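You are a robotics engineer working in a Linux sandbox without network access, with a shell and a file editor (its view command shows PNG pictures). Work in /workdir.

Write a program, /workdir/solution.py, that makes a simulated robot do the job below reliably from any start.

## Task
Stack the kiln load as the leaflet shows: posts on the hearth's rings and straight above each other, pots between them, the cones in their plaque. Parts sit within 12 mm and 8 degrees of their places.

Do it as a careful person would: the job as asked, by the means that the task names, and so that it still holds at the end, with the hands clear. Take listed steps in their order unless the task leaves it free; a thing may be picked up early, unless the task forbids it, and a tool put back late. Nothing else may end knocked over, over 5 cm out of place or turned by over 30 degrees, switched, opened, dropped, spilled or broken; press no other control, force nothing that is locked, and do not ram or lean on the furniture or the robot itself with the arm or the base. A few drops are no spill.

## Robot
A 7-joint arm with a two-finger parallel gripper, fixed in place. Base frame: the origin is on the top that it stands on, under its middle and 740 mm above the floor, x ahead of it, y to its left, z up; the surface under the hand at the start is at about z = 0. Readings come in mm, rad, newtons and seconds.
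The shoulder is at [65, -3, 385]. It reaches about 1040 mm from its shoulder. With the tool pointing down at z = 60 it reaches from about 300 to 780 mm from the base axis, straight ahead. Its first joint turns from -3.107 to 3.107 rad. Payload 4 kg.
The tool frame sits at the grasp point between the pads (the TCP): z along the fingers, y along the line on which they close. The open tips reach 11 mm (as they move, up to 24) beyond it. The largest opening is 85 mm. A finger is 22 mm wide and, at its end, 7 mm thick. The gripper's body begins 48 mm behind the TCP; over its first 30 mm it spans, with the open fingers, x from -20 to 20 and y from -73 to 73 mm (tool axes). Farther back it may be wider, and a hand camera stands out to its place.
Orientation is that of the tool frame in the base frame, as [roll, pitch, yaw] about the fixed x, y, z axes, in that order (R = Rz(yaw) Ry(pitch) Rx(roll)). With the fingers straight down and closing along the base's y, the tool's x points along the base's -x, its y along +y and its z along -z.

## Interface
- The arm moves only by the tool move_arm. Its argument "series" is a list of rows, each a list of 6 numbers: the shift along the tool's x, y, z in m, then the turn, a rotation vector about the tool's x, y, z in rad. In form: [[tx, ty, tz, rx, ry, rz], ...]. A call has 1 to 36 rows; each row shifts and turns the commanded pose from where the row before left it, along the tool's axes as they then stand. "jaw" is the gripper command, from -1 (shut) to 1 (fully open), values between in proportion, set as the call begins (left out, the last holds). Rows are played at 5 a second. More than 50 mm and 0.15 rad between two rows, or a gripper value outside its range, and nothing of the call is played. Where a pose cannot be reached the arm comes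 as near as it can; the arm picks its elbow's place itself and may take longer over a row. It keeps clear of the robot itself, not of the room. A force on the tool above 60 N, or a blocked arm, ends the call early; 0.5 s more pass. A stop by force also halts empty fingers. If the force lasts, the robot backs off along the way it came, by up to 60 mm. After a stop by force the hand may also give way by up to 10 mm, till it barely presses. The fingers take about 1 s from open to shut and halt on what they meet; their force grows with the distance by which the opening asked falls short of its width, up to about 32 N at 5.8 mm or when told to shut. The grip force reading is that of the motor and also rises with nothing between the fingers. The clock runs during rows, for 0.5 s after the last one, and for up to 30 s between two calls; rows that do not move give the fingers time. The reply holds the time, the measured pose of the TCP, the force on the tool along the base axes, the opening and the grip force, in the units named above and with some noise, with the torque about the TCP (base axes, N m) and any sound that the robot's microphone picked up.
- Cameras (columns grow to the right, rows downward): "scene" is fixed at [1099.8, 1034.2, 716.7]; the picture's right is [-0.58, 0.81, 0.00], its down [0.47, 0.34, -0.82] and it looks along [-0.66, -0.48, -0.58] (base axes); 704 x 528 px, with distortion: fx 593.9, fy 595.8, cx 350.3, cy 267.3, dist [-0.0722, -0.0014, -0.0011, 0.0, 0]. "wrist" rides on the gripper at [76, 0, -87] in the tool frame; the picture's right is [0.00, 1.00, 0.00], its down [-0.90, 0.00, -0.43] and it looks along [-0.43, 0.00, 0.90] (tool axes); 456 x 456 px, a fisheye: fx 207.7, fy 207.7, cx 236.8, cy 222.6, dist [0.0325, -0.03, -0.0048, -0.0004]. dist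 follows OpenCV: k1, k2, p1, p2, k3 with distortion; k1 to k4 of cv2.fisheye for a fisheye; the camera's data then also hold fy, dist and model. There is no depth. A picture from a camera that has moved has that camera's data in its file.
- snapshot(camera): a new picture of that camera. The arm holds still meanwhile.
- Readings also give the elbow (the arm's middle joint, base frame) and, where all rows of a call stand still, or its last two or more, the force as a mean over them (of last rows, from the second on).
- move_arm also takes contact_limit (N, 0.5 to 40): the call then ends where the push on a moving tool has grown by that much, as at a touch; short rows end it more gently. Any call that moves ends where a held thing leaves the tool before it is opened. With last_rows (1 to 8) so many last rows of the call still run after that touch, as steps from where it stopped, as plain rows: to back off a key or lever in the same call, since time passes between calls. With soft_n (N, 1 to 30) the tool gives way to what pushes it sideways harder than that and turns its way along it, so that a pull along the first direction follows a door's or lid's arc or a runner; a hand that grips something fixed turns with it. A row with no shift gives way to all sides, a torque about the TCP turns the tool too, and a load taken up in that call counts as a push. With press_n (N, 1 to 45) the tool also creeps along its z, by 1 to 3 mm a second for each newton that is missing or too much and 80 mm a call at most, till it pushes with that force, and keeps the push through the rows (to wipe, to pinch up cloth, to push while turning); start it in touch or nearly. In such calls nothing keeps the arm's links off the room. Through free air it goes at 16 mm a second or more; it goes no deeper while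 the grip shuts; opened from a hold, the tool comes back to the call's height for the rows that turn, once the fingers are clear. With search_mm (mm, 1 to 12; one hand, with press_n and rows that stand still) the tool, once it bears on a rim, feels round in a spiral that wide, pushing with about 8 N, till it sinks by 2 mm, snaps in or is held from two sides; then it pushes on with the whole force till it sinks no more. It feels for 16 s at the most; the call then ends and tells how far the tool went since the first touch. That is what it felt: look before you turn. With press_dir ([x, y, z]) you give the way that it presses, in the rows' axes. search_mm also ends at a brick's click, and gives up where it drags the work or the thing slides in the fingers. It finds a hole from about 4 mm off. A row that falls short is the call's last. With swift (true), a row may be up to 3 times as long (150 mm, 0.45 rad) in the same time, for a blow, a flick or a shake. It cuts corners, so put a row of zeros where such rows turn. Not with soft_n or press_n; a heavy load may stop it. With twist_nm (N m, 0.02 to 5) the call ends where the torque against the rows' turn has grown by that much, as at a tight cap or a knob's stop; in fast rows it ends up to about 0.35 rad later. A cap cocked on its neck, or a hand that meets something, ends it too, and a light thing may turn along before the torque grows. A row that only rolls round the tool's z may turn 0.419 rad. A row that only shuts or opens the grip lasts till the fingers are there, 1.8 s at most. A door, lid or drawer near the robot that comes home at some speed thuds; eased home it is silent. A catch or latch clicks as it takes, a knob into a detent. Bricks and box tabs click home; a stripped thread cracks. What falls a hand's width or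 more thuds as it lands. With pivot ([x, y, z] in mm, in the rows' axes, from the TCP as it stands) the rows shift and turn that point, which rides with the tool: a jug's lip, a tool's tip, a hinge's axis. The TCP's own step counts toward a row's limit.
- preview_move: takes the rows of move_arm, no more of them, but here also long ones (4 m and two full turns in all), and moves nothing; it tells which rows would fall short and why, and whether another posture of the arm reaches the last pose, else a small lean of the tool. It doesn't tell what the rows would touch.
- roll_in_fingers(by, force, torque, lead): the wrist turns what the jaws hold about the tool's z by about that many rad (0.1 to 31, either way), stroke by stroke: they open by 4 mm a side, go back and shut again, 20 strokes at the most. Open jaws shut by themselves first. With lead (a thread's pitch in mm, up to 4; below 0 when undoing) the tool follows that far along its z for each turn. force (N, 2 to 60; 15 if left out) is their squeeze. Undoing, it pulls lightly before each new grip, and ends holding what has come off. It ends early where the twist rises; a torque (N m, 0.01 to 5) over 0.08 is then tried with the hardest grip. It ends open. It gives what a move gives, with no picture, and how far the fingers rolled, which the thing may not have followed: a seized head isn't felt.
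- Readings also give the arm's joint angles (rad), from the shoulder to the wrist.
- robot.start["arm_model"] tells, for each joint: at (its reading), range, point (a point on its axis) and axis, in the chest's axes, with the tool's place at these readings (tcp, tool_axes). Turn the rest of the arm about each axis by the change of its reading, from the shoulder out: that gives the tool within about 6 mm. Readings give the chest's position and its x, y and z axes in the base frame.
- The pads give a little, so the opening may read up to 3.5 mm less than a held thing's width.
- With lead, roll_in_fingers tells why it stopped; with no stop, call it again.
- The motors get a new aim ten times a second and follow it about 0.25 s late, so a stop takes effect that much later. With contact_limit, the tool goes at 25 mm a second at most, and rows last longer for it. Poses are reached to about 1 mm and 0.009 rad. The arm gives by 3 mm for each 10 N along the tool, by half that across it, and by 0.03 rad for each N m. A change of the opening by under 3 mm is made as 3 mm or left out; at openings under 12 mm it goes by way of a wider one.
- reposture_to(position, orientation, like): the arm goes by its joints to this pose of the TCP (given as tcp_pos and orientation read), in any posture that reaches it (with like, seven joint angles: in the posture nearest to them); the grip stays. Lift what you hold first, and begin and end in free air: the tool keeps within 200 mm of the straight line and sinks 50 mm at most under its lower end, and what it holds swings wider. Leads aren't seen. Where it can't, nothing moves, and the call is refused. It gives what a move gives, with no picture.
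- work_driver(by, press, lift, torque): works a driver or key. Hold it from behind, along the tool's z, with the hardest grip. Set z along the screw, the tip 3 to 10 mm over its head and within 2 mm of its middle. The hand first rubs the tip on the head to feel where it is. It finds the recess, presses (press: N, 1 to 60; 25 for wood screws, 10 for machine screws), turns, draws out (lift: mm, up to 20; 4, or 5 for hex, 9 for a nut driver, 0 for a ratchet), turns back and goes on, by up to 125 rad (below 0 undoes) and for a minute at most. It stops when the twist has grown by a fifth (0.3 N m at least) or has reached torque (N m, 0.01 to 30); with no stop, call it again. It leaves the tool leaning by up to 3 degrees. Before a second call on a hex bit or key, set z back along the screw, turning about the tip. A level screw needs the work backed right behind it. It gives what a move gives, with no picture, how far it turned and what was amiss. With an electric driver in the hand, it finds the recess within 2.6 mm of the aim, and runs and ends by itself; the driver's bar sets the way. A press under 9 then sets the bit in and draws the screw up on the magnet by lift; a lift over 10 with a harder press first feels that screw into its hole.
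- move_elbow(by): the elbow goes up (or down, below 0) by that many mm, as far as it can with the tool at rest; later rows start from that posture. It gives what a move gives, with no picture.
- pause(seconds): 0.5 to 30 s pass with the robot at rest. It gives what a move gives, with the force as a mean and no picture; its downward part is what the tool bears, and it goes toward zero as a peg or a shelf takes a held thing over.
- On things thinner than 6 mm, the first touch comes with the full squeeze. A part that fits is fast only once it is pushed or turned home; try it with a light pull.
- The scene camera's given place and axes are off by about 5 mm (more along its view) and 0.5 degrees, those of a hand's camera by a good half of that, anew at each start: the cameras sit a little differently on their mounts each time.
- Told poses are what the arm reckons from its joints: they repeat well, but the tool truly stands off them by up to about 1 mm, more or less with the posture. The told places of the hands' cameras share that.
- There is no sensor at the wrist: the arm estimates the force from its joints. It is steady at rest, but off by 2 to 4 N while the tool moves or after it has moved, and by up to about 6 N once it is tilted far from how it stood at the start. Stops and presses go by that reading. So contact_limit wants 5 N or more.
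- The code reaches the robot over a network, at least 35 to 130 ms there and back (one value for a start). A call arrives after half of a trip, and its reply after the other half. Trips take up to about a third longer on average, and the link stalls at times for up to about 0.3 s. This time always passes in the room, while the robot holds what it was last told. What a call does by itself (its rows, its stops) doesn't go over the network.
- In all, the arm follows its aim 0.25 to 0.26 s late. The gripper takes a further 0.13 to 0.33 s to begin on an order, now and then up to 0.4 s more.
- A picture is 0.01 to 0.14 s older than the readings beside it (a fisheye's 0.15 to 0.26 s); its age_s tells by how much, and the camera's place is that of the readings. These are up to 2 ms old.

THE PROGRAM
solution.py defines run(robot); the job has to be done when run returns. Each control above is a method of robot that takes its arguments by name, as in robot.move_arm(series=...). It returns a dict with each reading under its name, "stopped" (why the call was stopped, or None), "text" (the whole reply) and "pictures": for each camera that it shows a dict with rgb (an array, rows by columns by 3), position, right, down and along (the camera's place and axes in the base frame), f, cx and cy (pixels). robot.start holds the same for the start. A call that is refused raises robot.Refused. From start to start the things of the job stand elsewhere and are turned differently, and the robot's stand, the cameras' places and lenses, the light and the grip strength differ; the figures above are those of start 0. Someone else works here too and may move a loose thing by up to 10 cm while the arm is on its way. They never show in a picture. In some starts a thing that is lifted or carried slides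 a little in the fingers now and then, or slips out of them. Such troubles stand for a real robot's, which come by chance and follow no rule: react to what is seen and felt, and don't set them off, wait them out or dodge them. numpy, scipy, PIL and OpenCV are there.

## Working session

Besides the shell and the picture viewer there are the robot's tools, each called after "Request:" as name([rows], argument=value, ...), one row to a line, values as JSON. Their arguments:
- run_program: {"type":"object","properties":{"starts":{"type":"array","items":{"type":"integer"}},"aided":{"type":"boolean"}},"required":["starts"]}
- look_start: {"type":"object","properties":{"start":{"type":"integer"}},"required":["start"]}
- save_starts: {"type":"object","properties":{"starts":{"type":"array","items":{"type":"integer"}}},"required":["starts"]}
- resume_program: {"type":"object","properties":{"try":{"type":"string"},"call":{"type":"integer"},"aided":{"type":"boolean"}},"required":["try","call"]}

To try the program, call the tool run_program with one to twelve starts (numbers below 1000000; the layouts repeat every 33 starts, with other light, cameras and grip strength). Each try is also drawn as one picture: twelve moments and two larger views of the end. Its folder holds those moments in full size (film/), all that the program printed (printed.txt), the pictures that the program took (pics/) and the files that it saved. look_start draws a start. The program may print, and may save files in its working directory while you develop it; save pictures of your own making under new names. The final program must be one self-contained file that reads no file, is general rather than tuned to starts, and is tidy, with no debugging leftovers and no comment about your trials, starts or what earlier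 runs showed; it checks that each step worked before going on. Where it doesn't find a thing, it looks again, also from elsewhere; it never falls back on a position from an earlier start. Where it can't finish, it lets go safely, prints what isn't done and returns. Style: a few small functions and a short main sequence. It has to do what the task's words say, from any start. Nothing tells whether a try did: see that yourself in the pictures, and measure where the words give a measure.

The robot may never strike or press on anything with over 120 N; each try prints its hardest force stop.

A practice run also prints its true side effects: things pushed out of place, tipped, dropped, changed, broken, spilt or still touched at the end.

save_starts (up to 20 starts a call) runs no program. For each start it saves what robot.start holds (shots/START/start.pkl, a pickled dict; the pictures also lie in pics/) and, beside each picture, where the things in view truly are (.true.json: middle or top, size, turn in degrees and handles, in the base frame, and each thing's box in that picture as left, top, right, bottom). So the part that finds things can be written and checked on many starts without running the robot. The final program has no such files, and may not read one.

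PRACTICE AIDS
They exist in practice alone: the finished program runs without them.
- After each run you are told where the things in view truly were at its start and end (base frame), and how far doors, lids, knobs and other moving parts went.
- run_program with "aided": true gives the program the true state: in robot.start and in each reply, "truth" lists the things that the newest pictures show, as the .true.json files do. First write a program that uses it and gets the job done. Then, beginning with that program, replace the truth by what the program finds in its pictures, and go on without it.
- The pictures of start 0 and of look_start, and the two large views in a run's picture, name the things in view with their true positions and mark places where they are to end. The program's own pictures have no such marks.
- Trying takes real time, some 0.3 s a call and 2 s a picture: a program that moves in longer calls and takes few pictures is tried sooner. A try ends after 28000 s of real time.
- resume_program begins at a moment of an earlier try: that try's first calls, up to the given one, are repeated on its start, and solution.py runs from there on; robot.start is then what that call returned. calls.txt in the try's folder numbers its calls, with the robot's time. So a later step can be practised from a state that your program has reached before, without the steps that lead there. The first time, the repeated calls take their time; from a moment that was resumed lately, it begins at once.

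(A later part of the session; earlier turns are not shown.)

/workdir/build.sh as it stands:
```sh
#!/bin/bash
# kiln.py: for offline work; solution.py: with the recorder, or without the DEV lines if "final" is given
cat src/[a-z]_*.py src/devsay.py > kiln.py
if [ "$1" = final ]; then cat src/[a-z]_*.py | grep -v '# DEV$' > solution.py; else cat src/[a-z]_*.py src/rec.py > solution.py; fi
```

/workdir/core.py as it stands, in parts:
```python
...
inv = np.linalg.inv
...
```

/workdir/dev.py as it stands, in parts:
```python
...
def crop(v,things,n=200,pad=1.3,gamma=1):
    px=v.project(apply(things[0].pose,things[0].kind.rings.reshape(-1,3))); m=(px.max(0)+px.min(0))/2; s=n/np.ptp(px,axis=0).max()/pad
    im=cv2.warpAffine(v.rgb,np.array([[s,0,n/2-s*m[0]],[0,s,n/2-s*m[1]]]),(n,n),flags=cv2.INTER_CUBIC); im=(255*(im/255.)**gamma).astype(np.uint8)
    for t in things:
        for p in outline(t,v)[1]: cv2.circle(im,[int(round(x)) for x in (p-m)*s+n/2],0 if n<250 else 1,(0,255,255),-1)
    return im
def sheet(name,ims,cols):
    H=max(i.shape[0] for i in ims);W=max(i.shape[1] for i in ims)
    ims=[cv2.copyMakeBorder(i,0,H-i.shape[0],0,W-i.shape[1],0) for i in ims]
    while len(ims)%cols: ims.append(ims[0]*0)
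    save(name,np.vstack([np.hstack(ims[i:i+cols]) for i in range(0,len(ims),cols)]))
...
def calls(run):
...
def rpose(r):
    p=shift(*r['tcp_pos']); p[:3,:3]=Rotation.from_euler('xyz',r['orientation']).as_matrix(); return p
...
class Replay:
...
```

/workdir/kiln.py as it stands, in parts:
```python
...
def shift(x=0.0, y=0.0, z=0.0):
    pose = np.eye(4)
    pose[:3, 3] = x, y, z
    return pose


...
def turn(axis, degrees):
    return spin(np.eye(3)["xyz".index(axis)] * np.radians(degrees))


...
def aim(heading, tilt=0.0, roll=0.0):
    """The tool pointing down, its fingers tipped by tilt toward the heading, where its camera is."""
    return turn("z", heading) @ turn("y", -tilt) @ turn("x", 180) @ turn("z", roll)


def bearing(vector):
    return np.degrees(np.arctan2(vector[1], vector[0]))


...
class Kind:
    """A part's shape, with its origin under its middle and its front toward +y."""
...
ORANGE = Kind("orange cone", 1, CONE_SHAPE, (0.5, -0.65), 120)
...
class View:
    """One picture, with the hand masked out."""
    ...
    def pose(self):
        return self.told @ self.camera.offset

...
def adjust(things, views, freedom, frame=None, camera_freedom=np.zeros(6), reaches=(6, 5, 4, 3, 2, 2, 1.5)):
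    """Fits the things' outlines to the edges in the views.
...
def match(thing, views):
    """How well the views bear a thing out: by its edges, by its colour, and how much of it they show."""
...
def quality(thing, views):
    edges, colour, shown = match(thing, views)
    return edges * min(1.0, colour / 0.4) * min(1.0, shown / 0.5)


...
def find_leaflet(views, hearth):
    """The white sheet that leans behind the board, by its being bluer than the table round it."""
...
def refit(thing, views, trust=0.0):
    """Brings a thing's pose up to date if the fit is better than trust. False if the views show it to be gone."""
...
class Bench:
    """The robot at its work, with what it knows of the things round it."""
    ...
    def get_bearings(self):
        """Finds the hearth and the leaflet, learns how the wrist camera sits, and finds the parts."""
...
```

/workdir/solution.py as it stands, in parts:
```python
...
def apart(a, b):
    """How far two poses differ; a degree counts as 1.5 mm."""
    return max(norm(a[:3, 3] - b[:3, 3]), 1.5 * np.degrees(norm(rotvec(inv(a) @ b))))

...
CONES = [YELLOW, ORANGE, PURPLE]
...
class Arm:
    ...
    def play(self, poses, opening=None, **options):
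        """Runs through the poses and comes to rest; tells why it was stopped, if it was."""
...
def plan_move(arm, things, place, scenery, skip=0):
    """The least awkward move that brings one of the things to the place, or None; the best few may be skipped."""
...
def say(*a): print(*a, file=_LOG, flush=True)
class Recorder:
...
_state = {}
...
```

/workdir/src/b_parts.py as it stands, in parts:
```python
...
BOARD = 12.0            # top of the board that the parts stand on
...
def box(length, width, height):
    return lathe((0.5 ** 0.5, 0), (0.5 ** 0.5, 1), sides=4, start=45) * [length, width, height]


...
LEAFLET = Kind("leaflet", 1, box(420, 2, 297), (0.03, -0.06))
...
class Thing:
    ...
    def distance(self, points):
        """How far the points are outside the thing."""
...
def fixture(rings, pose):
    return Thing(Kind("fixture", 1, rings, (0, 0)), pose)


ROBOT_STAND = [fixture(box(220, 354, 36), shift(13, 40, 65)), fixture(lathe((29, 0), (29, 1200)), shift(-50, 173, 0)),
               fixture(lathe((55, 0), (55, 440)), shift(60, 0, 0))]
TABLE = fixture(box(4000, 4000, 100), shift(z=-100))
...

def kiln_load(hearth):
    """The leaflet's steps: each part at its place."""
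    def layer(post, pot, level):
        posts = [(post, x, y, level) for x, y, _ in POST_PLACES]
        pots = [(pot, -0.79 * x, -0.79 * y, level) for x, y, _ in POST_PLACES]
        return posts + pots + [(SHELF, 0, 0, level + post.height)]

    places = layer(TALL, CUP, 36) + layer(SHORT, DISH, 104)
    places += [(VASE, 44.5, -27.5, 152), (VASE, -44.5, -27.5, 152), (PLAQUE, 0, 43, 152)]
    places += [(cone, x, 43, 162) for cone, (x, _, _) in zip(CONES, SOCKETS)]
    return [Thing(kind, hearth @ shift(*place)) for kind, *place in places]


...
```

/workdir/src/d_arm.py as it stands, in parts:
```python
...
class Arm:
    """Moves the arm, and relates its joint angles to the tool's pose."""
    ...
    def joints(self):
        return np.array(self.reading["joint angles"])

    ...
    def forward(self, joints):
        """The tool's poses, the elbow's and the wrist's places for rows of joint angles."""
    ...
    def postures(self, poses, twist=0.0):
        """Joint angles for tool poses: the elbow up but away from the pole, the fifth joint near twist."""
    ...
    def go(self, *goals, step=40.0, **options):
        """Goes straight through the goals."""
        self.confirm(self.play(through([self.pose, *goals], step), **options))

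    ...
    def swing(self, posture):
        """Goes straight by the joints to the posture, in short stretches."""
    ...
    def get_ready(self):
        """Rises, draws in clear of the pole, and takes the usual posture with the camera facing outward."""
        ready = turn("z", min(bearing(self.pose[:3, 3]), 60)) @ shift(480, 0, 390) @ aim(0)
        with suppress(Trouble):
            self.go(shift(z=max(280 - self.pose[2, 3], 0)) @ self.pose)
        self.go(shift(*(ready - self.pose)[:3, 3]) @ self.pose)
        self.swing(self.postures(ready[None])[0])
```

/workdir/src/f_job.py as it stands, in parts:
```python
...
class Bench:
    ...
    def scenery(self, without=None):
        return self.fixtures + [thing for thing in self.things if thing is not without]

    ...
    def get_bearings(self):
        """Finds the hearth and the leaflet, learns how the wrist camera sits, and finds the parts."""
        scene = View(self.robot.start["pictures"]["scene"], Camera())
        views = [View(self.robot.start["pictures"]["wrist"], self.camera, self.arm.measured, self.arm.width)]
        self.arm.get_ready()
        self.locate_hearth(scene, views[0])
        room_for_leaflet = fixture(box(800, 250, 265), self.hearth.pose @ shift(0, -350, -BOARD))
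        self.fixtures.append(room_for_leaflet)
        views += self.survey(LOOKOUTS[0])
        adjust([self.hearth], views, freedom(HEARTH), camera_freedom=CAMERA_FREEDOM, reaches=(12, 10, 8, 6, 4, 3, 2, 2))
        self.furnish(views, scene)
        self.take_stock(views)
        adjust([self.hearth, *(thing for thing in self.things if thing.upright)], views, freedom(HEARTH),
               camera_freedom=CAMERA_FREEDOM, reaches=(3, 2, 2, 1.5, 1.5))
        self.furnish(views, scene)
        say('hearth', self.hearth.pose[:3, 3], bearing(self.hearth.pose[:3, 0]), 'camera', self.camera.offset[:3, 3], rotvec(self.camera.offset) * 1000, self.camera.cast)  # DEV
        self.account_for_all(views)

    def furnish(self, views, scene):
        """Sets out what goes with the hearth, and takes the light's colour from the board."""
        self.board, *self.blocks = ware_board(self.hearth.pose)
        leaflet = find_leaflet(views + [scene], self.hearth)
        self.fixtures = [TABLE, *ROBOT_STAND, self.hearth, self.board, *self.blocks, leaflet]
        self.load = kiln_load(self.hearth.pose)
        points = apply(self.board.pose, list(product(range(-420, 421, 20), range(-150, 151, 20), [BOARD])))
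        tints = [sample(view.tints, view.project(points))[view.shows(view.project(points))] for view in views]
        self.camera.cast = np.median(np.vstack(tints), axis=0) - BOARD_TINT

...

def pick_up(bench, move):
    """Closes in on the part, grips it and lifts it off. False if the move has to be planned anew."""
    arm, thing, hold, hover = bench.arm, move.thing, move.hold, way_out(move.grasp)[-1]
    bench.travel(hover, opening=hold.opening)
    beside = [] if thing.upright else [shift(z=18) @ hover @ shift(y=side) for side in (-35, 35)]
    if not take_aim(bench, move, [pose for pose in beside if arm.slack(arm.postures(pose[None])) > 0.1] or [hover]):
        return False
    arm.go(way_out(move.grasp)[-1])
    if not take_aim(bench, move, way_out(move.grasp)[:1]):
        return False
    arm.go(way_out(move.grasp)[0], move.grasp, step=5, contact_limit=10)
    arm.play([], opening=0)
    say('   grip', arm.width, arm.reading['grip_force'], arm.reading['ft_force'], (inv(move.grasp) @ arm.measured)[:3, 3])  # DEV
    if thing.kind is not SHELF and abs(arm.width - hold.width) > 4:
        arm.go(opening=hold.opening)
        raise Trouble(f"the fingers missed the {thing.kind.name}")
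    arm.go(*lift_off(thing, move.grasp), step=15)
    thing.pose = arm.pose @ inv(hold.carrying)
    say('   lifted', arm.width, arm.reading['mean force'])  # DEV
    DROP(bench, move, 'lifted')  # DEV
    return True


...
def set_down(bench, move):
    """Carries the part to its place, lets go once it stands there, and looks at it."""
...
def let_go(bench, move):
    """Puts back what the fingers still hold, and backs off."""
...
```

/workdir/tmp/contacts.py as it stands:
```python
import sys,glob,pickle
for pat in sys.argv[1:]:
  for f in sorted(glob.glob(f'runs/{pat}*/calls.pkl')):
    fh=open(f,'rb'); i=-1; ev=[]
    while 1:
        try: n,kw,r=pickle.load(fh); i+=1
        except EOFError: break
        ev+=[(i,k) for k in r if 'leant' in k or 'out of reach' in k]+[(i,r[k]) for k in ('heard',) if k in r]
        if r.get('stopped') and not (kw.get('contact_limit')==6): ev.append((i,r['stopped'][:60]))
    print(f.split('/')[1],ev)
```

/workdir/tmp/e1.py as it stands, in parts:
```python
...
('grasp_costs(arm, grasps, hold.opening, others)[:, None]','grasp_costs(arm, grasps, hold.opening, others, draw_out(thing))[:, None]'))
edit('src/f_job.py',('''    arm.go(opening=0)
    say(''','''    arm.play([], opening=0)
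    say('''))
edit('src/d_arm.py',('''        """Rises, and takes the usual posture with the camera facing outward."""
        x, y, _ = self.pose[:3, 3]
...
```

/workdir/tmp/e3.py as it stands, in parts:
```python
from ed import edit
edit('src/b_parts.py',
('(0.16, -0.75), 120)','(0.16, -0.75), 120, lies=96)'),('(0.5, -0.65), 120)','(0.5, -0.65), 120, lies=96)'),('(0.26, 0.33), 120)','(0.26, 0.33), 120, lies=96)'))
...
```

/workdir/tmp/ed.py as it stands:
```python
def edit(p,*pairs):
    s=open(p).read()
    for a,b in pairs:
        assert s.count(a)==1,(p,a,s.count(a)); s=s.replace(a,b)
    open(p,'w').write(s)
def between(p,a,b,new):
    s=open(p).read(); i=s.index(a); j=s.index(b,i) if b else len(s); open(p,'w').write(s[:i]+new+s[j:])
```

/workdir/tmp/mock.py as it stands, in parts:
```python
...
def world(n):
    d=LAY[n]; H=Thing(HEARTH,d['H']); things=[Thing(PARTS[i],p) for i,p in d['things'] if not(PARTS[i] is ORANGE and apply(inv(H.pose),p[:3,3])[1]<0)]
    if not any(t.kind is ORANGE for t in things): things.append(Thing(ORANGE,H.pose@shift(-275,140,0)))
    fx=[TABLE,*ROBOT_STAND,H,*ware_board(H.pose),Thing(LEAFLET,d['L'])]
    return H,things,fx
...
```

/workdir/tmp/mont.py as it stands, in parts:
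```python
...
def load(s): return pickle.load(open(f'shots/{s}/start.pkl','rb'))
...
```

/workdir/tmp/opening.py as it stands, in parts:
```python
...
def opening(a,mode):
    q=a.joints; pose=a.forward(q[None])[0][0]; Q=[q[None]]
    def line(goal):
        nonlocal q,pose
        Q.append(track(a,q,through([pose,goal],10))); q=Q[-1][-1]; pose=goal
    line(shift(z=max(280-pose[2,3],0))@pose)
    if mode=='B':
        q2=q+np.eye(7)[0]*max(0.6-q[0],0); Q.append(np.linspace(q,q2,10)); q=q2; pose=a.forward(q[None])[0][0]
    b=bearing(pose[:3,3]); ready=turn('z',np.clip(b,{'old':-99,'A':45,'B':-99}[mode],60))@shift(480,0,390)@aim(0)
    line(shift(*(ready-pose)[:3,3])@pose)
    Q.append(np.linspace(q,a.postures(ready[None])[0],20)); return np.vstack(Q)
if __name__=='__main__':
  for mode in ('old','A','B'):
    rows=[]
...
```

```bash
cd /workdir; python - <<'E'
from ed import edit
edit('src/d_arm.py',
('''        """Rises, draws in clear of the pole, and takes the usual posture with the camera facing outward."""
        ready = turn("z", min(bearing(self.pose[:3, 3]), 60)) @ shift(480, 0, 390) @ aim(0)
        with suppress(Trouble):
            self.go(shift(z=max(280 - self.pose[2, 3], 0)) @ self.pose)
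''','''        """Rises, turns the elbow away from the wall, draws in clear of the pole, and takes the usual posture."""
        with suppress(Trouble):
            self.go(shift(z=max(280 - self.pose[2, 3], 0)) @ self.pose)
        if self.joints[0] < 0.5:
            self.swing(np.r_[0.6, self.joints[1:]])
        ready = turn("z", min(bearing(self.pose[:3, 3]), 60)) @ shift(480, 0, 390) @ aim(0)
'''))
edit('src/b_parts.py',
('''def kiln_load(hearth):''','''def back_wall(hearth):
    """The wall behind the bench, as far out as its lamp stands."""
    return fixture(box(3000, 100, 1500), hearth @ shift(0, -560, -BOARD))


def kiln_load(hearth):'''))
edit('src/f_job.py',
('''        self.fixtures.append(room_for_leaflet)
''','''        self.fixtures += [room_for_leaflet, back_wall(self.hearth.pose)]
'''),
('''        leaflet = find_leaflet(views + [scene], self.hearth)
        self.fixtures = [TABLE, *ROBOT_STAND, self.hearth, self.board, *self.blocks, leaflet]
''','''        leaflet, wall = find_leaflet(views + [scene], self.hearth), back_wall(self.hearth.pose)
        self.fixtures = [TABLE, *ROBOT_STAND, self.hearth, self.board, *self.blocks, leaflet, wall]
'''))
edit('tmp/mock.py',("Thing(LEAFLET,d['L'])]","Thing(LEAFLET,d['L']),back_wall(H.pose)]"))
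edit('tmp/opening.py',("max(0.6-q[0],0)","(0.6-q[0])*(q[0]<0.5)"),("('old','A','B')","('B',)"))
E
./build.sh
export OMP_NUM_THREADS=1; python - <<'E'
import warnings; warnings.filterwarnings('ignore')
from dev import *
S=pickle.load(open('tmp/starts.pkl','rb'))
for n in range(3000,3020): S[n]={k:v for k,v in lib.load(n).items() if k!='pictures'}
pickle.dump(S,open('tmp/starts.pkl','wb'))
class M: start=S[0]
a=Arm(M)
for b in (85,90,95,100,105,110,115):
    row=[]
    for r,z in product((350,450,550,650),(60,300)):
        p=shift(60,0,0)@turn('z',b)@shift(r,0,z)@aim(0); q=a.postures(p[None]); _,e,w=a.forward(q)
        row.append(f"{ROBOT_STAND[1].distance(np.linspace(a.shoulder,e[0],21)).min():.0f}/{q[0,0]:.2f}")
    print(b,*row)
for run in ('024_start2007','027_start2026','024_start2011'):
    fh=open(f'runs/{run}/calls.pkl','rb'); Q=[]
    while 1:
        try: n,kw,r=pickle.load(fh)
        except EOFError: break
        if 'joint angles' in r: Q.append(r['joint angles'])
    Q=np.array(Q); _,e,w=a.forward(Q); d=ROBOT_STAND[1].distance(np.linspace(a.shoulder+0*e,e,21)).min(0); d2=ROBOT_STAND[1].distance(np.linspace(e,w,21)).min(0); print(run,d.min(),Q[d.argmin()],e[d.argmin()],d2.min())
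E
python tmp/opening.py; python tmp/startup.py $(seq 3000 3019) 1014 5 6 15 2>&1 | cut -c1-110
```

```text
85 96/1.48 113/1.48 96/1.48 96/1.48 96/1.48 96/1.48 96/1.48 96/1.48
90 81/1.57 105/1.57 81/1.57 81/1.57 81/1.57 81/1.57 81/1.57 81/1.57
95 66/1.66 99/1.66 66/1.66 66/1.66 66/1.66 66/1.66 66/1.66 66/1.66
100 75/1.61 121/1.36 71/1.63 85/1.55 67/1.65 70/1.63 61/1.69 59/1.69
105 83/1.56 140/1.17 77/1.60 100/1.46 67/1.65 74/1.61 56/1.71 52/1.73
110 89/1.53 148/1.09 80/1.58 108/1.41 67/1.65 76/1.60 50/1.75 45/1.77
115 92/1.51 148/1.10 81/1.57 110/1.39 65/1.66 74/1.61 43/1.78 37/1.81
024_start2007 52.851806050873165 [ 1.73  1.17 -0.08  1.83  1.33  1.61 -1.44] [ -0.46 382.14 550.53] 125.08512861124495
027_start2026 52.7738525067293 [ 1.73  1.15 -0.06  1.76  1.29  1.61 -1.36] [ -0.03 379.47 556.7 ] 121.12956906849439
024_start2011 53.669226198203106 [ 1.72  1.13 -0.09  1.92  1.28  1.61 -1.51] [  2.29 377.   562.82] 116.97630321081846
B
 elbow [[1014.0, -421.0, 0.0], [2027.0, -412.0, 0.0], [6.0, -412.0, -1.0], [2006.0, -411.0, -0.0], [3013.0, -411.0, 0.0], [5.0, -409.0, -0.0]]
  leaflet [[6.0, 14.47], [3009.0, 28.2], [5.0, 29.08], [116.0, 44.36]]
  hand-pole [[3.0, 99.0], [1009.0, 99.0], [23.0, 99.0], [1019.0, 99.0]]
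  arm-pole [[1009.0, 57.29], [2016.0, 57.68], [1008.0, 57.96], [16.0, 62.47]]
  slack [[1009.0, 0.13], [1008.0, 0.13], [2016.0, 0.13], [16.0, 0.16]]
  z [[2033.0, 256.09], [2012.0, 256.21], [2004.0, 256.86], [1012.0, 258.12]]
3000 [442. 396.] 0 [0.74 0.16 0.86] 4 30 4
3001 [387. 349.] 0 [0.73 0.12 0.87] 4 29 4
3002 [453. 305.] 0 [0.68 0.14 0.88] 4 26 4
3003 [451. 404.] 0 [0.7 0.2 0.9] 4 25 4
3004 [460. 407.] 0 [0.65 0.12 0.85] 4 26 4
3005 [455. 403.] 0 [0.69 0.1  0.87] 4 30 4
3006 [348. 396.] 0 [0.71 0.18 0.89] 4 24 4
3007 [450. 311.] 0 [0.72 0.14 0.92] 4 30 4
3008 [450. 384.] 0 [0.53 0.13 0.84] 4 26 4
3009 [447. 410.] 0 [0.76 0.18 0.89] 4 30 4
3010 [455. 398.] 0 [0.71 0.15 0.91] 4 26 4
3011 [447. 403.] 0 [0.72 0.12 0.92] 4 26 4
3012 [442. 404.] 0 [0.57 0.13 0.89] 4 26 4
3013 [445. 391.] 1 [0.65 0.07 0.9 ] 4 29 4
3014 [445. 394.] 1 [0.63 0.13 0.88] 4 26 4
3015 [452. 401.] -1 [0.65 0.12 0.86] 4 25 4
3016 [421. 397.] 1 [0.63 0.24 0.9 ] 4 25 4
3017 [403. 408.] 0 [0.69 0.16 0.92] 4 26 4
3018 [ 529. -110.] -45 [0.72 0.14 0.89] 4 27 4
3019 [443. 395.] 0 [0.73 0.19 0.88] 4 25 4
1014 [444. 403.] -1 [0.74 0.11 0.88] 4 29 4
5 [455. 399.] 0 [0.64 0.18 0.91] 4 29 4
6 [449. 407.] 0 [0.68 0.18 0.88] 4 29 4
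15 [ 522. -104.] -45 [0.61 0.06 0.85] 4 32 4
```

```bash
cd /workdir; export OMP_NUM_THREADS=1 OPENBLAS_NUM_THREADS=1; cat tmp/m1.txt tmp/m2.txt | sed -E 's/^([0-9]+) [0-9]+s/\1/' > tmp/m_old.txt; (timeout 560 python tmp/mock.py 0 2 3 4 5 6 7 8 9 10 11 12 13 14 15 16 17 > tmp/m1.txt 2>&1 &) ; timeout 560 python tmp/mock.py 18 19 20 21 22 23 24 25 26 27 28 29 30 31 32 34 > tmp/m2.txt 2>&1; sleep 20; cat tmp/m1.txt tmp/m2.txt | sed -E 's/^([0-9]+) [0-9]+s/\1/' > tmp/m_new.txt; wc -l tmp/m_new.txt; grep -c FAIL tmp/m_new.txt; diff tmp/m_old.txt tmp/m_new.txt | cut -c1-200 | head; cp -r src tmp/src_v9; ./build.sh
```

```text
31 tmp/m_new.txt
0
16,17d15
< 16 shelf at [800. 380.] tilt 62/86 az 159/177 gap 12/5 tries 1 r[] [178. 187. 192.]; dish at [181. 284.] tilt 11/45 az 339/315 gap 14/10 tries 1 r[] ; shelf at [100. 380.] tilt 62/86 az 333/177 gap 
< 17 shelf at [800. 380.] tilt 62/86 az 159/177 gap 12/5 tries 1 r[] [178. 187. 192.]; shelf at [100. 380.] tilt 62/86 az 333/177 gap 12/4 tries 1 r[] [219. 272. 222.]; vase at [721. 597.] tilt 45/45 
```

```bash
cd /workdir; sleep 30; cat tmp/m1.txt tmp/m2.txt | sed -E 's/^([0-9]+) [0-9]+s/\1/' | diff tmp/m_old.txt - && echo same
```

```text
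same
```

Request:
run_program(starts=[2027,1014,3013,2011,2012,1012,3009,3018], aided=false)

```text
start 2027: the program ran to its end; ended at 777 s after 417 calls; force stops 0; side effects: none; picture: runs/030_start2027/film.png
truly, at the start (base frame, mm): tall kiln post middle [539.0, 319.0, 42.0], turned 6.0 degrees; sake cup middle [609.0, 305.0, 35.0], turned 89.0 degrees; tall kiln post middle [548.0, 400.0, 42.0], turned -180.0 degrees; sake cup middle [613.0, 407.0, 35.0], turned 180.0 degrees; tall kiln post middle [548.0, 475.0, 42.0], turned -180.0 degrees; sake cup middle [613.0, 489.0, 35.0], turned -180.0 degrees; round kiln shelf middle [750.0, 380.0, 56.0], turned -180.0 degrees; short kiln post middle [252.0, 325.0, 32.0], turned 180.0 degrees; sauce dish middle [142.0, 273.0, 20.0], turned -81.0 degrees; short kiln post middle [252.0, 400.0, 32.0], turned 180.0 degrees; sauce dish middle [187.0, 407.0, 26.0], turned -180.0 degrees; short kiln post middle [242.0, 468.0, 32.0], turned 102.0 degrees; sauce dish middle [187.0, 489.0, 26.0], turned -180.0 degrees; round kiln shelf middle [50.0, 380.0, 56.0], turned -180.0 degrees; bud vase middle [634.0, 568.0, 43.0], turned -65.0 degrees; bud vase middle [748.0, 560.0, 43.0], turned 159.0 degrees
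truly, at the end (base frame, mm): sake cup middle [354.0, 374.0, 71.0], turned 104.0 degrees; tall kiln post middle [343.0, 434.0, 78.0], turned -165.0 degrees; round kiln shelf middle [399.0, 401.0, 112.0], turned -163.0 degrees; short kiln post middle [343.0, 435.0, 136.0], turned 150.0 degrees; sauce dish middle [354.0, 374.0, 130.0], turned 150.0 degrees; round kiln shelf middle [399.0, 400.0, 160.0], turned 18.0 degrees; bud vase middle [444.0, 373.0, 195.0], turned -50.0 degrees; bud vase middle [354.0, 374.0, 195.0], turned -125.0 degrees; cone plaque middle [401.0, 444.0, 172.0], turned 180.0 degrees; yellow witness cone middle [439.0, 442.0, 204.0], turned 60.0 degrees; orange witness cone middle [401.0, 447.0, 204.0], turned -180.0 degrees; purple witness cone middle [364.0, 447.0, 204.0], turned 180.0 degrees; kiln hearth middle [400.0, 400.0, 30.0], turned -180.0 degrees; kiln ware board middle [400.0, 450.0, 26.0], turned -180.0 degrees; kiln leaflet middle [448.0, 113.0, 133.0], turned -174.0 degrees
The kiln load is stacked.

start 1014: the program ran to its end; ended at 769 s after 417 calls; force stops 0; side effects: none; picture: runs/030_start1014/film.png
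truly, at the start (base frame, mm): tall kiln post middle [608.0, 317.0, 42.0], turned 179.0 degrees; sake cup middle [663.0, 325.0, 35.0], turned 180.0 degrees; tall kiln post middle [598.0, 400.0, 42.0], turned -180.0 degrees; sake cup middle [663.0, 407.0, 35.0], turned -180.0 degrees; tall kiln post middle [598.0, 475.0, 42.0], turned -180.0 degrees; sake cup middle [665.0, 517.0, 35.0], turned -172.0 degrees; round kiln shelf middle [800.0, 380.0, 56.0], turned -180.0 degrees; short kiln post middle [302.0, 325.0, 32.0], turned 180.0 degrees; sauce dish middle [212.0, 369.0, 26.0], turned 173.0 degrees; short kiln post middle [302.0, 400.0, 32.0], turned 180.0 degrees; sauce dish middle [398.0, 598.0, 26.0], turned -22.0 degrees; short kiln post middle [304.0, 460.0, 32.0], turned 96.0 degrees; sauce dish middle [126.0, 628.0, 20.0], turned -27.0 degrees; round kiln shelf middle [100.0, 380.0, 56.0], turned -180.0 degrees; bud vase middle [735.0, 591.0, 43.0], turned 49.0 degrees; bud vase middle [830.0, 585.0, 43.0], turned 34.0 degrees
truly, at the end (base frame, mm): sake cup middle [404.0, 373.0, 71.0], turned 120.0 degrees; tall kiln post middle [392.0, 434.0, 78.0], turned -167.0 degrees; round kiln shelf middle [451.0, 398.0, 112.0], turned -168.0 degrees; short kiln post middle [392.0, 434.0, 136.0], turned 150.0 degrees; sauce dish middle [403.0, 375.0, 130.0], turned -18.0 degrees; round kiln shelf middle [454.0, 398.0, 160.0], turned 24.0 degrees; bud vase middle [494.0, 375.0, 195.0], turned 90.0 degrees; bud vase middle [404.0, 375.0, 195.0], turned 124.0 degrees; cone plaque middle [449.0, 443.0, 172.0], turned 180.0 degrees; yellow witness cone middle [484.0, 446.0, 204.0], turned 180.0 degrees; orange witness cone middle [448.0, 447.0, 204.0], turned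 -180.0 degrees; purple witness cone middle [410.0, 442.0, 204.0], turned -60.0 degrees; kiln hearth middle [450.0, 400.0, 30.0], turned -180.0 degrees; kiln ware board middle [450.0, 450.0, 26.0], turned -180.0 degrees
The kiln load is stacked.

start 3013: the program ran to its end; ended at 786 s after 431 calls; force stops 0; side effects: none; picture: runs/030_start3013/film.png
truly, at the start (base frame, mm): tall kiln post middle [598.0, 325.0, 42.0], turned -180.0 degrees; sake cup middle [663.0, 325.0, 35.0], turned 180.0 degrees; tall kiln post middle [598.0, 400.0, 42.0], turned -180.0 degrees; sake cup middle [663.0, 407.0, 35.0], turned -180.0 degrees; tall kiln post middle [598.0, 475.0, 42.0], turned -180.0 degrees; sake cup middle [663.0, 489.0, 35.0], turned -180.0 degrees; round kiln shelf middle [800.0, 380.0, 56.0], turned -180.0 degrees; short kiln post middle [302.0, 325.0, 32.0], turned 180.0 degrees; sauce dish middle [237.0, 325.0, 26.0], turned -180.0 degrees; short kiln post middle [290.0, 409.0, 32.0], turned -1.0 degrees; sauce dish middle [237.0, 407.0, 26.0], turned -180.0 degrees; short kiln post middle [302.0, 475.0, 32.0], turned -180.0 degrees; sauce dish middle [431.0, 589.0, 26.0], turned -112.0 degrees; round kiln shelf middle [100.0, 380.0, 56.0], turned -180.0 degrees; bud vase middle [549.0, 579.0, 43.0], turned -54.0 degrees; bud vase middle [694.0, 559.0, 43.0], turned -4.0 degrees
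truly, at the end (base frame, mm): sake cup middle [405.0, 374.0, 71.0], turned 120.0 degrees; tall kiln post middle [393.0, 434.0, 78.0], turned 180.0 degrees; round kiln shelf middle [450.0, 400.0, 112.0], turned 110.0 degrees; short kiln post middle [393.0, 434.0, 136.0], turned 150.0 degrees; sauce dish middle [405.0, 374.0, 130.0], turned -128.0 degrees; round kiln shelf middle [453.0, 399.0, 160.0], turned 23.0 degrees; bud vase middle [495.0, 374.0, 195.0], turned -69.0 degrees; bud vase middle [405.0, 375.0, 195.0], turned 42.0 degrees; cone plaque middle [451.0, 444.0, 172.0], turned 180.0 degrees; yellow witness cone middle [489.0, 443.0, 204.0], turned 59.0 degrees; orange witness cone middle [450.0, 447.0, 204.0], turned 180.0 degrees; purple witness cone middle [414.0, 447.0, 204.0], turned 179.0 degrees; kiln hearth middle [450.0, 400.0, 30.0], turned -180.0 degrees; kiln leaflet middle [403.0, 160.0, 133.0], turned -179.0 degrees; kiln ware board middle [450.0, 450.0, 26.0], turned 180.0 degrees
The kiln load is stacked.

start 2011: the program ran to its end; ended at 813 s after 430 calls; force stops 0; side effects: none; picture: runs/030_start2011/film.png
truly, at the start (base frame, mm): tall kiln post middle [548.0, 275.0, 42.0], turned -180.0 degrees; sake cup middle [673.0, 200.0, 23.0], turned -89.0 degrees; tall kiln post middle [548.0, 350.0, 42.0], turned -180.0 degrees; sake cup middle [613.0, 357.0, 35.0], turned -180.0 degrees; tall kiln post middle [542.0, 407.0, 42.0], turned 81.0 degrees; sake cup middle [613.0, 439.0, 35.0], turned -180.0 degrees; round kiln shelf middle [750.0, 330.0, 56.0], turned -180.0 degrees; short kiln post middle [252.0, 275.0, 32.0], turned 180.0 degrees; sauce dish middle [187.0, 275.0, 26.0], turned -180.0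 degrees; short kiln post middle [252.0, 350.0, 32.0], turned 180.0 degrees; sauce dish middle [397.0, 525.0, 26.0], turned -104.0 degrees; short kiln post middle [252.0, 425.0, 32.0], turned -180.0 degrees; sauce dish middle [181.0, 348.0, 26.0], turned 141.0 degrees; round kiln shelf middle [50.0, 330.0, 56.0], turned -180.0 degrees; bud vase middle [757.0, 547.0, 43.0], turned 117.0 degrees; bud vase middle [629.0, 508.0, 43.0], turned 168.0 degrees
truly, at the end (base frame, mm): sake cup middle [356.0, 325.0, 71.0], turned -60.0 degrees; tall kiln post middle [343.0, 385.0, 78.0], turned -157.0 degrees; round kiln shelf middle [400.0, 350.0, 112.0], turned 96.0 degrees; short kiln post middle [343.0, 385.0, 136.0], turned 150.0 degrees; sauce dish middle [354.0, 327.0, 130.0], turned 67.0 degrees; round kiln shelf middle [401.0, 352.0, 160.0], turned 5.0 degrees; bud vase middle [355.0, 326.0, 195.0], turned -152.0 degrees; bud vase middle [445.0, 324.0, 195.0], turned 152.0 degrees; cone plaque middle [401.0, 395.0, 172.0], turned 180.0 degrees; yellow witness cone middle [437.0, 400.0, 204.0], turned 179.0 degrees; orange witness cone middle [401.0, 399.0, 204.0], turned 179.0 degrees; purple witness cone middle [365.0, 399.0, 204.0], turned 180.0 degrees; kiln hearth middle [400.0, 350.0, 30.0], turned -180.0 degrees; kiln ware board middle [400.0, 400.0, 26.0], turned -180.0 degrees; kiln leaflet middle [389.0, 58.0, 133.0], turned 170.0 degrees
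The kiln load is stacked.

start 2012: the program ran to its end; ended at 893 s after 463 calls; force stops 0; side effects: none; picture: runs/030_start2012/film.png
truly, at the start (base frame, mm): tall kiln post middle [598.0, 225.0, 42.0], turned -180.0 degrees; sake cup middle [663.0, 225.0, 35.0], turned -180.0 degrees; tall kiln post middle [598.0, 300.0, 42.0], turned -180.0 degrees; sake cup middle [654.0, 291.0, 35.0], turned 75.0 degrees; tall kiln post middle [598.0, 375.0, 42.0], turned -180.0 degrees; sake cup middle [663.0, 389.0, 35.0], turned -180.0 degrees; round kiln shelf middle [800.0, 280.0, 56.0], turned -180.0 degrees; short kiln post middle [302.0, 225.0, 32.0], turned -180.0 degrees; sauce dish middle [237.0, 225.0, 26.0], turned -180.0 degrees; short kiln post middle [302.0, 300.0, 32.0], turned 180.0 degrees; sauce dish middle [219.0, 334.0, 26.0], turned 89.0 degrees; short kiln post middle [302.0, 375.0, 32.0], turned -180.0 degrees; sauce dish middle [404.0, 528.0, 20.0], turned 28.0 degrees; round kiln shelf middle [100.0, 280.0, 56.0], turned -180.0 degrees; bud vase middle [542.0, 497.0, 43.0], turned 54.0 degrees; bud vase middle [825.0, 440.0, 43.0], turned -180.0 degrees
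truly, at the end (base frame, mm): sake cup middle [405.0, 275.0, 71.0], turned -168.0 degrees; tall kiln post middle [393.0, 335.0, 78.0], turned -165.0 degrees; sake cup middle [450.0, 355.0, 71.0], turned 90.0 degrees; round kiln shelf middle [452.0, 302.0, 112.0], turned -159.0 degrees; short kiln post middle [393.0, 335.0, 136.0], turned 165.0 degrees; sauce dish middle [404.0, 277.0, 130.0], turned 58.0 degrees; round kiln shelf middle [450.0, 301.0, 160.0], turned 9.0 degrees; bud vase middle [495.0, 273.0, 195.0], turned 42.0 degrees; bud vase middle [405.0, 277.0, 195.0], turned -105.0 degrees; cone plaque middle [449.0, 345.0, 172.0], turned 180.0 degrees; yellow witness cone middle [485.0, 350.0, 204.0], turned -180.0 degrees; orange witness cone middle [450.0, 349.0, 204.0], turned -180.0 degrees; purple witness cone middle [414.0, 350.0, 204.0], turned 180.0 degrees; kiln hearth middle [450.0, 300.0, 30.0], turned -180.0 degrees; kiln ware board middle [450.0, 350.0, 26.0], turned -180.0 degrees; kiln leaflet middle [480.0, 15.0, 133.0], turned 166.0 degrees
Looking again: the cup is not where it was.
The kiln load is stacked.

start 1012: the program ran to its end; ended at 749 s after 408 calls; force stops 0; side effects: none; picture: runs/030_start1012/film.png
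truly, at the start (base frame, mm): tall kiln post middle [598.0, 325.0, 42.0], turned -180.0 degrees; sake cup middle [663.0, 325.0, 35.0], turned 180.0 degrees; tall kiln post middle [598.0, 400.0, 42.0], turned -180.0 degrees; sake cup middle [663.0, 407.0, 35.0], turned -180.0 degrees; tall kiln post middle [598.0, 475.0, 42.0], turned -180.0 degrees; sake cup middle [692.0, 512.0, 35.0], turned 97.0 degrees; round kiln shelf middle [800.0, 380.0, 56.0], turned -180.0 degrees; short kiln post middle [302.0, 325.0, 32.0], turned 180.0 degrees; sauce dish middle [218.0, 294.0, 26.0], turned 3.0 degrees; short kiln post middle [302.0, 400.0, 32.0], turned 180.0 degrees; sauce dish middle [330.0, 629.0, 20.0], turned 172.0 degrees; short kiln post middle [302.0, 475.0, 32.0], turned -180.0 degrees; sauce dish middle [414.0, 596.0, 26.0], turned -22.0 degrees; round kiln shelf middle [100.0, 380.0, 56.0], turned -180.0 degrees; bud vase middle [688.0, 590.0, 43.0], turned 165.0 degrees; bud vase middle [751.0, 583.0, 43.0], turned -93.0 degrees
truly, at the end (base frame, mm): sake cup middle [404.0, 375.0, 71.0], turned 120.0 degrees; tall kiln post middle [392.0, 434.0, 78.0], turned -180.0 degrees; round kiln shelf middle [449.0, 400.0, 112.0], turned -169.0 degrees; short kiln post middle [394.0, 435.0, 136.0], turned 165.0 degrees; sauce dish middle [405.0, 376.0, 130.0], turned -166.0 degrees; round kiln shelf middle [450.0, 402.0, 160.0], turned 21.0 degrees; bud vase middle [496.0, 374.0, 195.0], turned 180.0 degrees; bud vase middle [405.0, 375.0, 195.0], turned -33.0 degrees; cone plaque middle [450.0, 445.0, 172.0], turned -180.0 degrees; yellow witness cone middle [486.0, 449.0, 204.0], turned -180.0 degrees; orange witness cone middle [451.0, 449.0, 204.0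], turned 180.0 degrees; purple witness cone middle [414.0, 449.0, 204.0], turned -180.0 degrees; kiln hearth middle [450.0, 400.0, 30.0], turned -180.0 degrees; kiln ware board middle [450.0, 450.0, 26.0], turned -180.0 degrees; kiln leaflet middle [389.0, 121.0, 133.0], turned 171.0 degrees
The kiln load is stacked.

start 3009: the program ran to its end; ended at 821 s after 439 calls; force stops 0; side effects: none; picture: runs/030_start3009/film.png
truly, at the start (base frame, mm): tall kiln post middle [598.0, 325.0, 42.0], turned -180.0 degrees; sake cup middle [663.0, 325.0, 35.0], turned 180.0 degrees; tall kiln post middle [598.0, 400.0, 42.0], turned -180.0 degrees; sake cup middle [663.0, 407.0, 35.0], turned -180.0 degrees; tall kiln post middle [598.0, 475.0, 42.0], turned -180.0 degrees; sake cup middle [663.0, 489.0, 35.0], turned -180.0 degrees; round kiln shelf middle [800.0, 380.0, 56.0], turned -180.0 degrees; short kiln post middle [302.0, 325.0, 32.0], turned 180.0 degrees; sauce dish middle [237.0, 325.0, 26.0], turned -180.0 degrees; short kiln post middle [302.0, 400.0, 32.0], turned 180.0 degrees; sauce dish middle [237.0, 407.0, 26.0], turned -180.0 degrees; short kiln post middle [302.0, 475.0, 32.0], turned -180.0 degrees; sauce dish middle [474.0, 593.0, 26.0], turned 145.0 degrees; round kiln shelf middle [100.0, 380.0, 56.0], turned -180.0 degrees; bud vase middle [651.0, 567.0, 43.0], turned -166.0 degrees; bud vase middle [823.0, 599.0, 43.0], turned 9.0 degrees
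truly, at the end (base frame, mm): sake cup middle [405.0, 375.0, 71.0], turned 120.0 degrees; tall kiln post middle [393.0, 434.0, 78.0], turned -179.0 degrees; round kiln shelf middle [449.0, 401.0, 112.0], turned -163.0 degrees; short kiln post middle [393.0, 435.0, 136.0], turned 150.0 degrees; sauce dish middle [405.0, 374.0, 130.0], turned 142.0 degrees; round kiln shelf middle [452.0, 399.0, 160.0], turned 24.0 degrees; bud vase middle [494.0, 372.0, 195.0], turned 180.0 degrees; bud vase middle [405.0, 375.0, 195.0], turned 108.0 degrees; cone plaque middle [449.0, 444.0, 172.0], turned 180.0 degrees; yellow witness cone middle [484.0, 447.0, 204.0], turned -180.0 degrees; orange witness cone middle [449.0, 447.0, 204.0], turned -179.0 degrees; purple witness cone middle [416.0, 443.0, 204.0], turned 61.0 degrees; kiln hearth middle [450.0, 400.0, 30.0], turned -180.0 degrees; kiln ware board middle [450.0, 450.0, 26.0], turned -180.0 degrees; kiln leaflet middle [493.0, 116.0, 133.0], turned -169.0 degrees
Looking again: stopped in row 5: the held thing left the tool; the commanded pose is now the measured one.
The kiln load is stacked.

start 3018: the program ran to its end; ended at 753 s after 405 calls; force stops 0; side effects: none; picture: runs/030_start3018/film.png
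truly, at the start (base frame, mm): tall kiln post middle [582.0, -264.0, 42.0], turned 135.0 degrees; sake cup middle [618.0, -309.0, 35.0], turned 17.0 degrees; tall kiln post middle [635.0, -210.0, 42.0], turned 135.0 degrees; sake cup middle [686.0, -251.0, 35.0], turned 135.0 degrees; tall kiln post middle [702.0, -144.0, 42.0], turned -96.0 degrees; sake cup middle [744.0, -193.0, 35.0], turned 135.0 degrees; round kiln shelf middle [764.0, -367.0, 56.0], turned 135.0 degrees; short kiln post middle [373.0, -54.0, 32.0], turned 135.0 degrees; sauce dish middle [374.0, 43.0, 26.0], turned 12.0 degrees; short kiln post middle [426.0, -1.0, 32.0], turned 135.0 degrees; sauce dish middle [389.0, 306.0, 26.0], turned 135.0 degrees; short kiln post middle [479.0, 52.0, 32.0], turned 135.0 degrees; sauce dish middle [443.0, 108.0, 26.0], turned 135.0 degrees; round kiln shelf middle [269.0, 127.0, 56.0], turned 135.0 degrees; bud vase middle [810.0, -121.0, 43.0], turned 37.0 degrees; bud vase middle [897.0, -232.0, 43.0], turned 42.0 degrees
truly, at the end (base frame, mm): tall kiln post middle [514.0, -41.0, 78.0], turned 149.0 degrees; sake cup middle [480.0, -91.0, 71.0], turned 135.0 degrees; round kiln shelf middle [533.0, -104.0, 112.0], turned 156.0 degrees; short kiln post middle [515.0, -42.0, 136.0], turned 120.0 degrees; sauce dish middle [480.0, -91.0, 130.0], turned 105.0 degrees; round kiln shelf middle [532.0, -105.0, 160.0], turned -33.0 degrees; bud vase middle [544.0, -156.0, 195.0], turned 23.0 degrees; bud vase middle [481.0, -92.0, 195.0], turned 118.0 degrees; cone plaque middle [562.0, -77.0, 172.0], turned -45.0 degrees; yellow witness cone middle [590.0, -101.0, 204.0], turned 135.0 degrees; orange witness cone middle [560.0, -76.0, 204.0],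 turned -98.0 degrees; purple witness cone middle [539.0, -50.0, 204.0], turned 134.0 degrees; kiln hearth middle [530.0, -106.0, 30.0], turned 135.0 degrees; kiln ware board middle [566.0, -70.0, 26.0], turned 135.0 degrees; kiln leaflet middle [361.0, -285.0, 133.0], turned 134.0 degrees
The kiln load is stacked.
```

```bash
cd /workdir; python tmp/contacts.py 030; grep -n "orange" runs/030_start3018/log.txt | tail -12; awk '/STEP orange/{p=1} /STEP purple/{p=0} p' runs/030_start3018/log.txt; echo; awk '/STEP orange/{p=1} /STEP purple/{p=0} p' runs/027_start2028/log.txt; grep -B8 TROUBLE runs/030_start3009/log.txt | head -12; ls runs/030_start3018
```

```text
030_start1012 []
030_start1014 []
030_start2011 []
030_start2012 []
030_start2027 []
030_start3009 [(318, 'stopped in row 5: the held thing left the tool; the commande')]
030_start3013 []
030_start3018 []
30:      guess orange cone standing [457.12 183.99  42.  ] 0 0.65
31:   found orange cone [457.12 183.99  42.  ] 0 0.65
75:      guess orange cone standing [456.33 184.71  42.  ] 0 0.66
76:   found orange cone [456.33 184.71  42.  ] 0 0.66
316:STEP orange cone [561.15 -76.14 174.  ] 0 1 1
318:   from orange cone [456.33 184.71  12.  ] to [561.15 -76.14 174.  ] tilt 0 0 width 17.5
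320:   refit orange cone [-0.51  1.22  0.  ] 10.8 [0.72 0.98 1.  ] [455.83 185.93  12.  ]
322:   refit orange cone [-0.44  0.14  0.  ] 12.0 [0.78 0.99 1.  ] [455.39 186.07  12.  ]
325:   GAP -8.5 plaque with orange cone call 376
328:   refit orange cone [ 0.91 -1.96  0.  ] 0.9 [0.7  0.87 1.  ] [562.06 -78.1  174.  ]
348:   refit orange cone [-0.29  1.18  0.  ] 15.9 [0.49 0.77 2.  ] [561.77 -76.92 174.  ]
STEP orange cone [561.15 -76.14 174.  ] 0 1 1
   options 56 [112, 113, 122]
   from orange cone [456.33 184.71  12.  ] to [561.15 -76.14 174.  ] tilt 0 0 width 17.5
   picture 365 t 681.3
   refit orange cone [-0.51  1.22  0.  ] 10.8 [0.72 0.98 1.  ] [455.83 185.93  12.  ]
   picture 368 t 684.5
   refit orange cone [-0.44  0.14  0.  ] 12.0 [0.78 0.99 1.  ] [455.39 186.07  12.  ]
   grip 18.4 31.8 [-1.2, 1.0, 1.9] [-0.34 -0.69 -0.4 ]
   lifted 18.4 [-1.04, 0.6, -0.64]
   GAP -8.5 plaque with orange cone call 376
   touch [0.51 0.19 0.1 ] [-1.8, 0.3, 1.2] True 18.4
   picture 379 t 709.5
   refit orange cone [ 0.91 -1.96  0.  ] 0.9 [0.7  0.87 1.  ] [562.06 -78.1  174.  ]

STEP orange cone [563.82 -74.42 174.  ] 0 1 1
   options 56 [112, 113, 121]
   from orange cone [457.14 185.97  12.  ] to [563.82 -74.42 174.  ] tilt 0 0 width 17.5
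   picture 389 t 770.6
   refit orange cone [-0.63 -0.09  0.  ] 1.2 [0.81 0.99 1.  ] [456.51 185.88  12.  ]
   picture 392 t 773.7
   refit orange cone [-0.19 -0.    0.  ] 1.0 [0.82 0.99 1.  ] [456.32 185.88  12.  ]
   grip 17.3 20.4 [1.2, 0.4, 0.4] [ 0.12 -0.36 -0.3 ]
   lifted 17.3 [1.0, 1.23, -0.54]
   GAP -8.5 plaque with orange cone call 400
   touch [ 0.83 -0.13  0.2 ] [-0.2, 1.2, -0.3] True 17.3
   picture 403 t 796.7
   refit orange cone [ 0.64 -0.11  0.  ] 3.8 [0.75 0.97 1.  ] [564.47 -74.53 174.  ]
STEP vase [406.16 372.03 164.  ] 0 1 1
   options 44 [52, 60, 71]
   from vase [822.7  596.79  12.  ] to [406.16 372.03 164.  ] tilt 60 60 width 25
   picture 312 t 588.1
   refit vase [-0.06  0.12  0.  ] 0.0 [0.95 0.63 1.  ] [822.64 596.91  12.  ]
   picture 315 t 591.1
   refit vase [-0.73 -0.11  0.  ] 0.0 [0.93 0.65 1.  ] [821.91 596.8   12.  ]
   grip 25.6 24.8 [-1.3, 2.0, 3.5] [ 0.95 -0.02 -0.5 ]
TROUBLE stopped in row 5: the held thing left the tool; the commanded pose is now the measured one 318
calls.pkl
calls.txt
film
film.png
log.txt
pics
printed.txt
solution.py
```

```bash
cd /workdir; cat > tmp/conegrips.py <<'E'
import glob,re,sys,numpy as np
R=[]
for f in sorted(sum((glob.glob(f'runs/{p}*/log.txt') for p in sys.argv[1:]),[])):
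    cur=None; rf=[]
    for l in open(f):
        if l.startswith('   from'): cur=l.split()[1] if 'cone' in l else None; rf=[]; tilt=l.split('tilt')[1].split()[0]
        if cur and l.startswith('   picture'): pic=l.split()[1]
        if cur and l.startswith('   refit '+cur): rf.append(float(l.split(']')[1].split()[0]))
        if cur and l.startswith('   grip'): R.append((float(l.split()[1]),float(l.split()[2]),f.split('/')[1],cur,rf[:],tilt,pic))
w=np.array([r[0] for r in R]); print(len(w),np.percentile(w,[0,5,25,50,75,95,99,100]))
for r in sorted(R)[-10:]: print(r)
E
python tmp/conegrips.py 021 022 024 025 027 030; python - <<'E'
from dev import *
import kiln
cs=calls('030_start3018'); R=Replay('030_start3018'); kiln.say=lambda *a:0; b=Bench(R); b.get_bearings()
t=next(t for t in b.things if t.kind is ORANGE); print(bearing(t.pose[:3,0])%120)
ims=[]
for i in (365,368):
    p=cs[i][2]['pictures']['wrist']; r=cs[i-1][2]; v=View(p,b.camera,rpose(r),r['gripper_width']); v.rgb=p['rgb']
    refit(t,[v]); print(i,bearing(t.pose[:3,0])%120,t.pose[:3,3],match(t,[v]))
    row=[]
    for dy in range(-20,21,4):
        u=Thing(ORANGE,t.pose@turn('z',dy)); adjust([u],[v],np.array([20,20,0,0,0,0]),reaches=(3,2,1.5)); row.append(quality(u,[v]))
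    print(np.array(row))
    ims+=[crop(v,[t],300,1.6),crop(v,[Thing(Kind('',1,t.kind.rings,(0,0)),t.pose)][:1]+[],300,1.6)*0+cv2.resize(v.rgb,(300,300))]
sheet('a',ims,4)
E
```

```text
174 [17.1   17.1   17.1   17.2   17.3   17.6   17.954 18.4  ]
(17.6, 29.9, '022_start114', 'purple', [16.5, 13.3], '0', '445')
(17.6, 32.1, '030_start3018', 'purple', [3.3, 3.0], '0', '386')
(17.6, 44.7, '024_start2010', 'orange', [0.7, 5.3], '0', '375')
(17.7, 34.7, '022_start1005', 'yellow', [0.4, 1.4], '0', '356')
(17.7, 35.2, '021_start125', 'yellow', [4.9, 4.9], '0', '428')
(17.7, 36.1, '021_start125', 'purple', [1.0, 3.0], '0', '465')
(17.7, 39.6, '021_start1001', 'orange', [4.6, 4.4], '0', '392')
(17.9, 33.6, '025_start2013', 'purple', [2.2, 2.0], '0', '384')
(18.1, 39.1, '025_start2021', 'yellow', [17.7, 14.0], '0', '372')
(18.4, 31.8, '030_start3018', 'orange', [10.8, 12.0], '0', '368')
52.57522905258335
365 63.40333019974639 [455.83 185.93  12.  ] (np.float64(0.7240702168222913), np.float64(0.983756358622187), np.float64(1.0))
[0.58 0.64 0.7  0.72 0.75 0.72 0.69 0.67 0.63 0.56 0.5 ]
368 51.430901027101186 [455.39 186.07  12.  ] (np.float64(0.7810902639275698), np.float64(0.9888603441518393), np.float64(1.0))
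[0.64 0.67 0.69 0.73 0.76 0.78 0.78 0.78 0.77 0.76 0.73]
```

View /workdir/tmp/a.png

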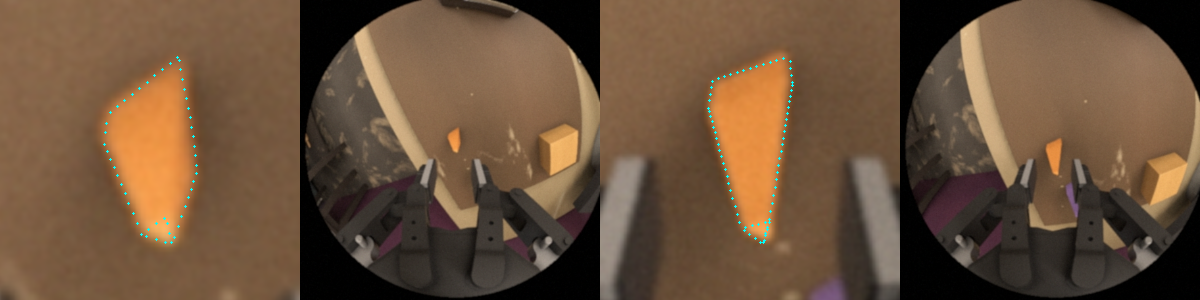

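```bash
cd /workdir; python - <<'E'
from ed import edit
edit('src/f_job.py',
('''def pick_up(bench, move):''','''def square_up(arm, move):
    """A cone caught askew keeps the fingers wider apart. It is gripped anew, turned the way that narrows them."""
    yaw = 5
    for _ in range(4):
        width = arm.width
        if not 0.3 < width - move.hold.width < 4:
            return
        arm.go(opening=move.hold.opening)
        move.grasp = move.thing.pose @ turn("z", yaw) @ inv(move.thing.pose) @ move.grasp
        arm.go(move.grasp)
        arm.play([], opening=0)
        say('   squared', yaw, width, arm.width)  # DEV
        yaw = yaw if arm.width < width else -yaw


def pick_up(bench, move):'''),
('''    arm.play([], opening=0)
    say('   grip',''','''    arm.play([], opening=0)
    if thing.kind in CONES:
        square_up(arm, move)
    say('   grip','''))
E
./build.sh; cat >> solution.py <<'E'

_aim = take_aim
def take_aim(bench, move, poses):
    ok = _aim(bench, move, poses); _state['looks'] = _state.get('looks', 0) + 1
    if _state['looks'] == 2: move.grasp = move.thing.pose @ turn('z', _state['err']) @ inv(move.thing.pose) @ move.grasp
    return ok
def run(robot):
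    robot = Recorder(robot); np.set_printoptions(precision=2, suppress=True, linewidth=200)
    bench = Bench(robot); bench.get_bearings()
    for kind, errs in zip(CONES, ((7, -13, -7), (-9, 12, 6), (10, -6, -11))):
        thing = next(t for t in bench.things if t.kind is kind)
        for err in errs:
            _state.update(err=err, looks=0); say('ERR', kind.name, err)
            place = Thing(kind, shift(*thing.pose[:3, 3]) @ turn('z', 0))
            move = plan_move(bench.arm, [thing], place, bench.scenery())
            try:
                if pick_up(bench, move): set_down(bench, move)
                say('   ends at yaw', (bearing(thing.pose[:3, 0]) + 60) % 120 - 60)
            except Trouble as t: say('TROUBLE', t); let_go(bench, move)
E
```

```text
(no output)
```

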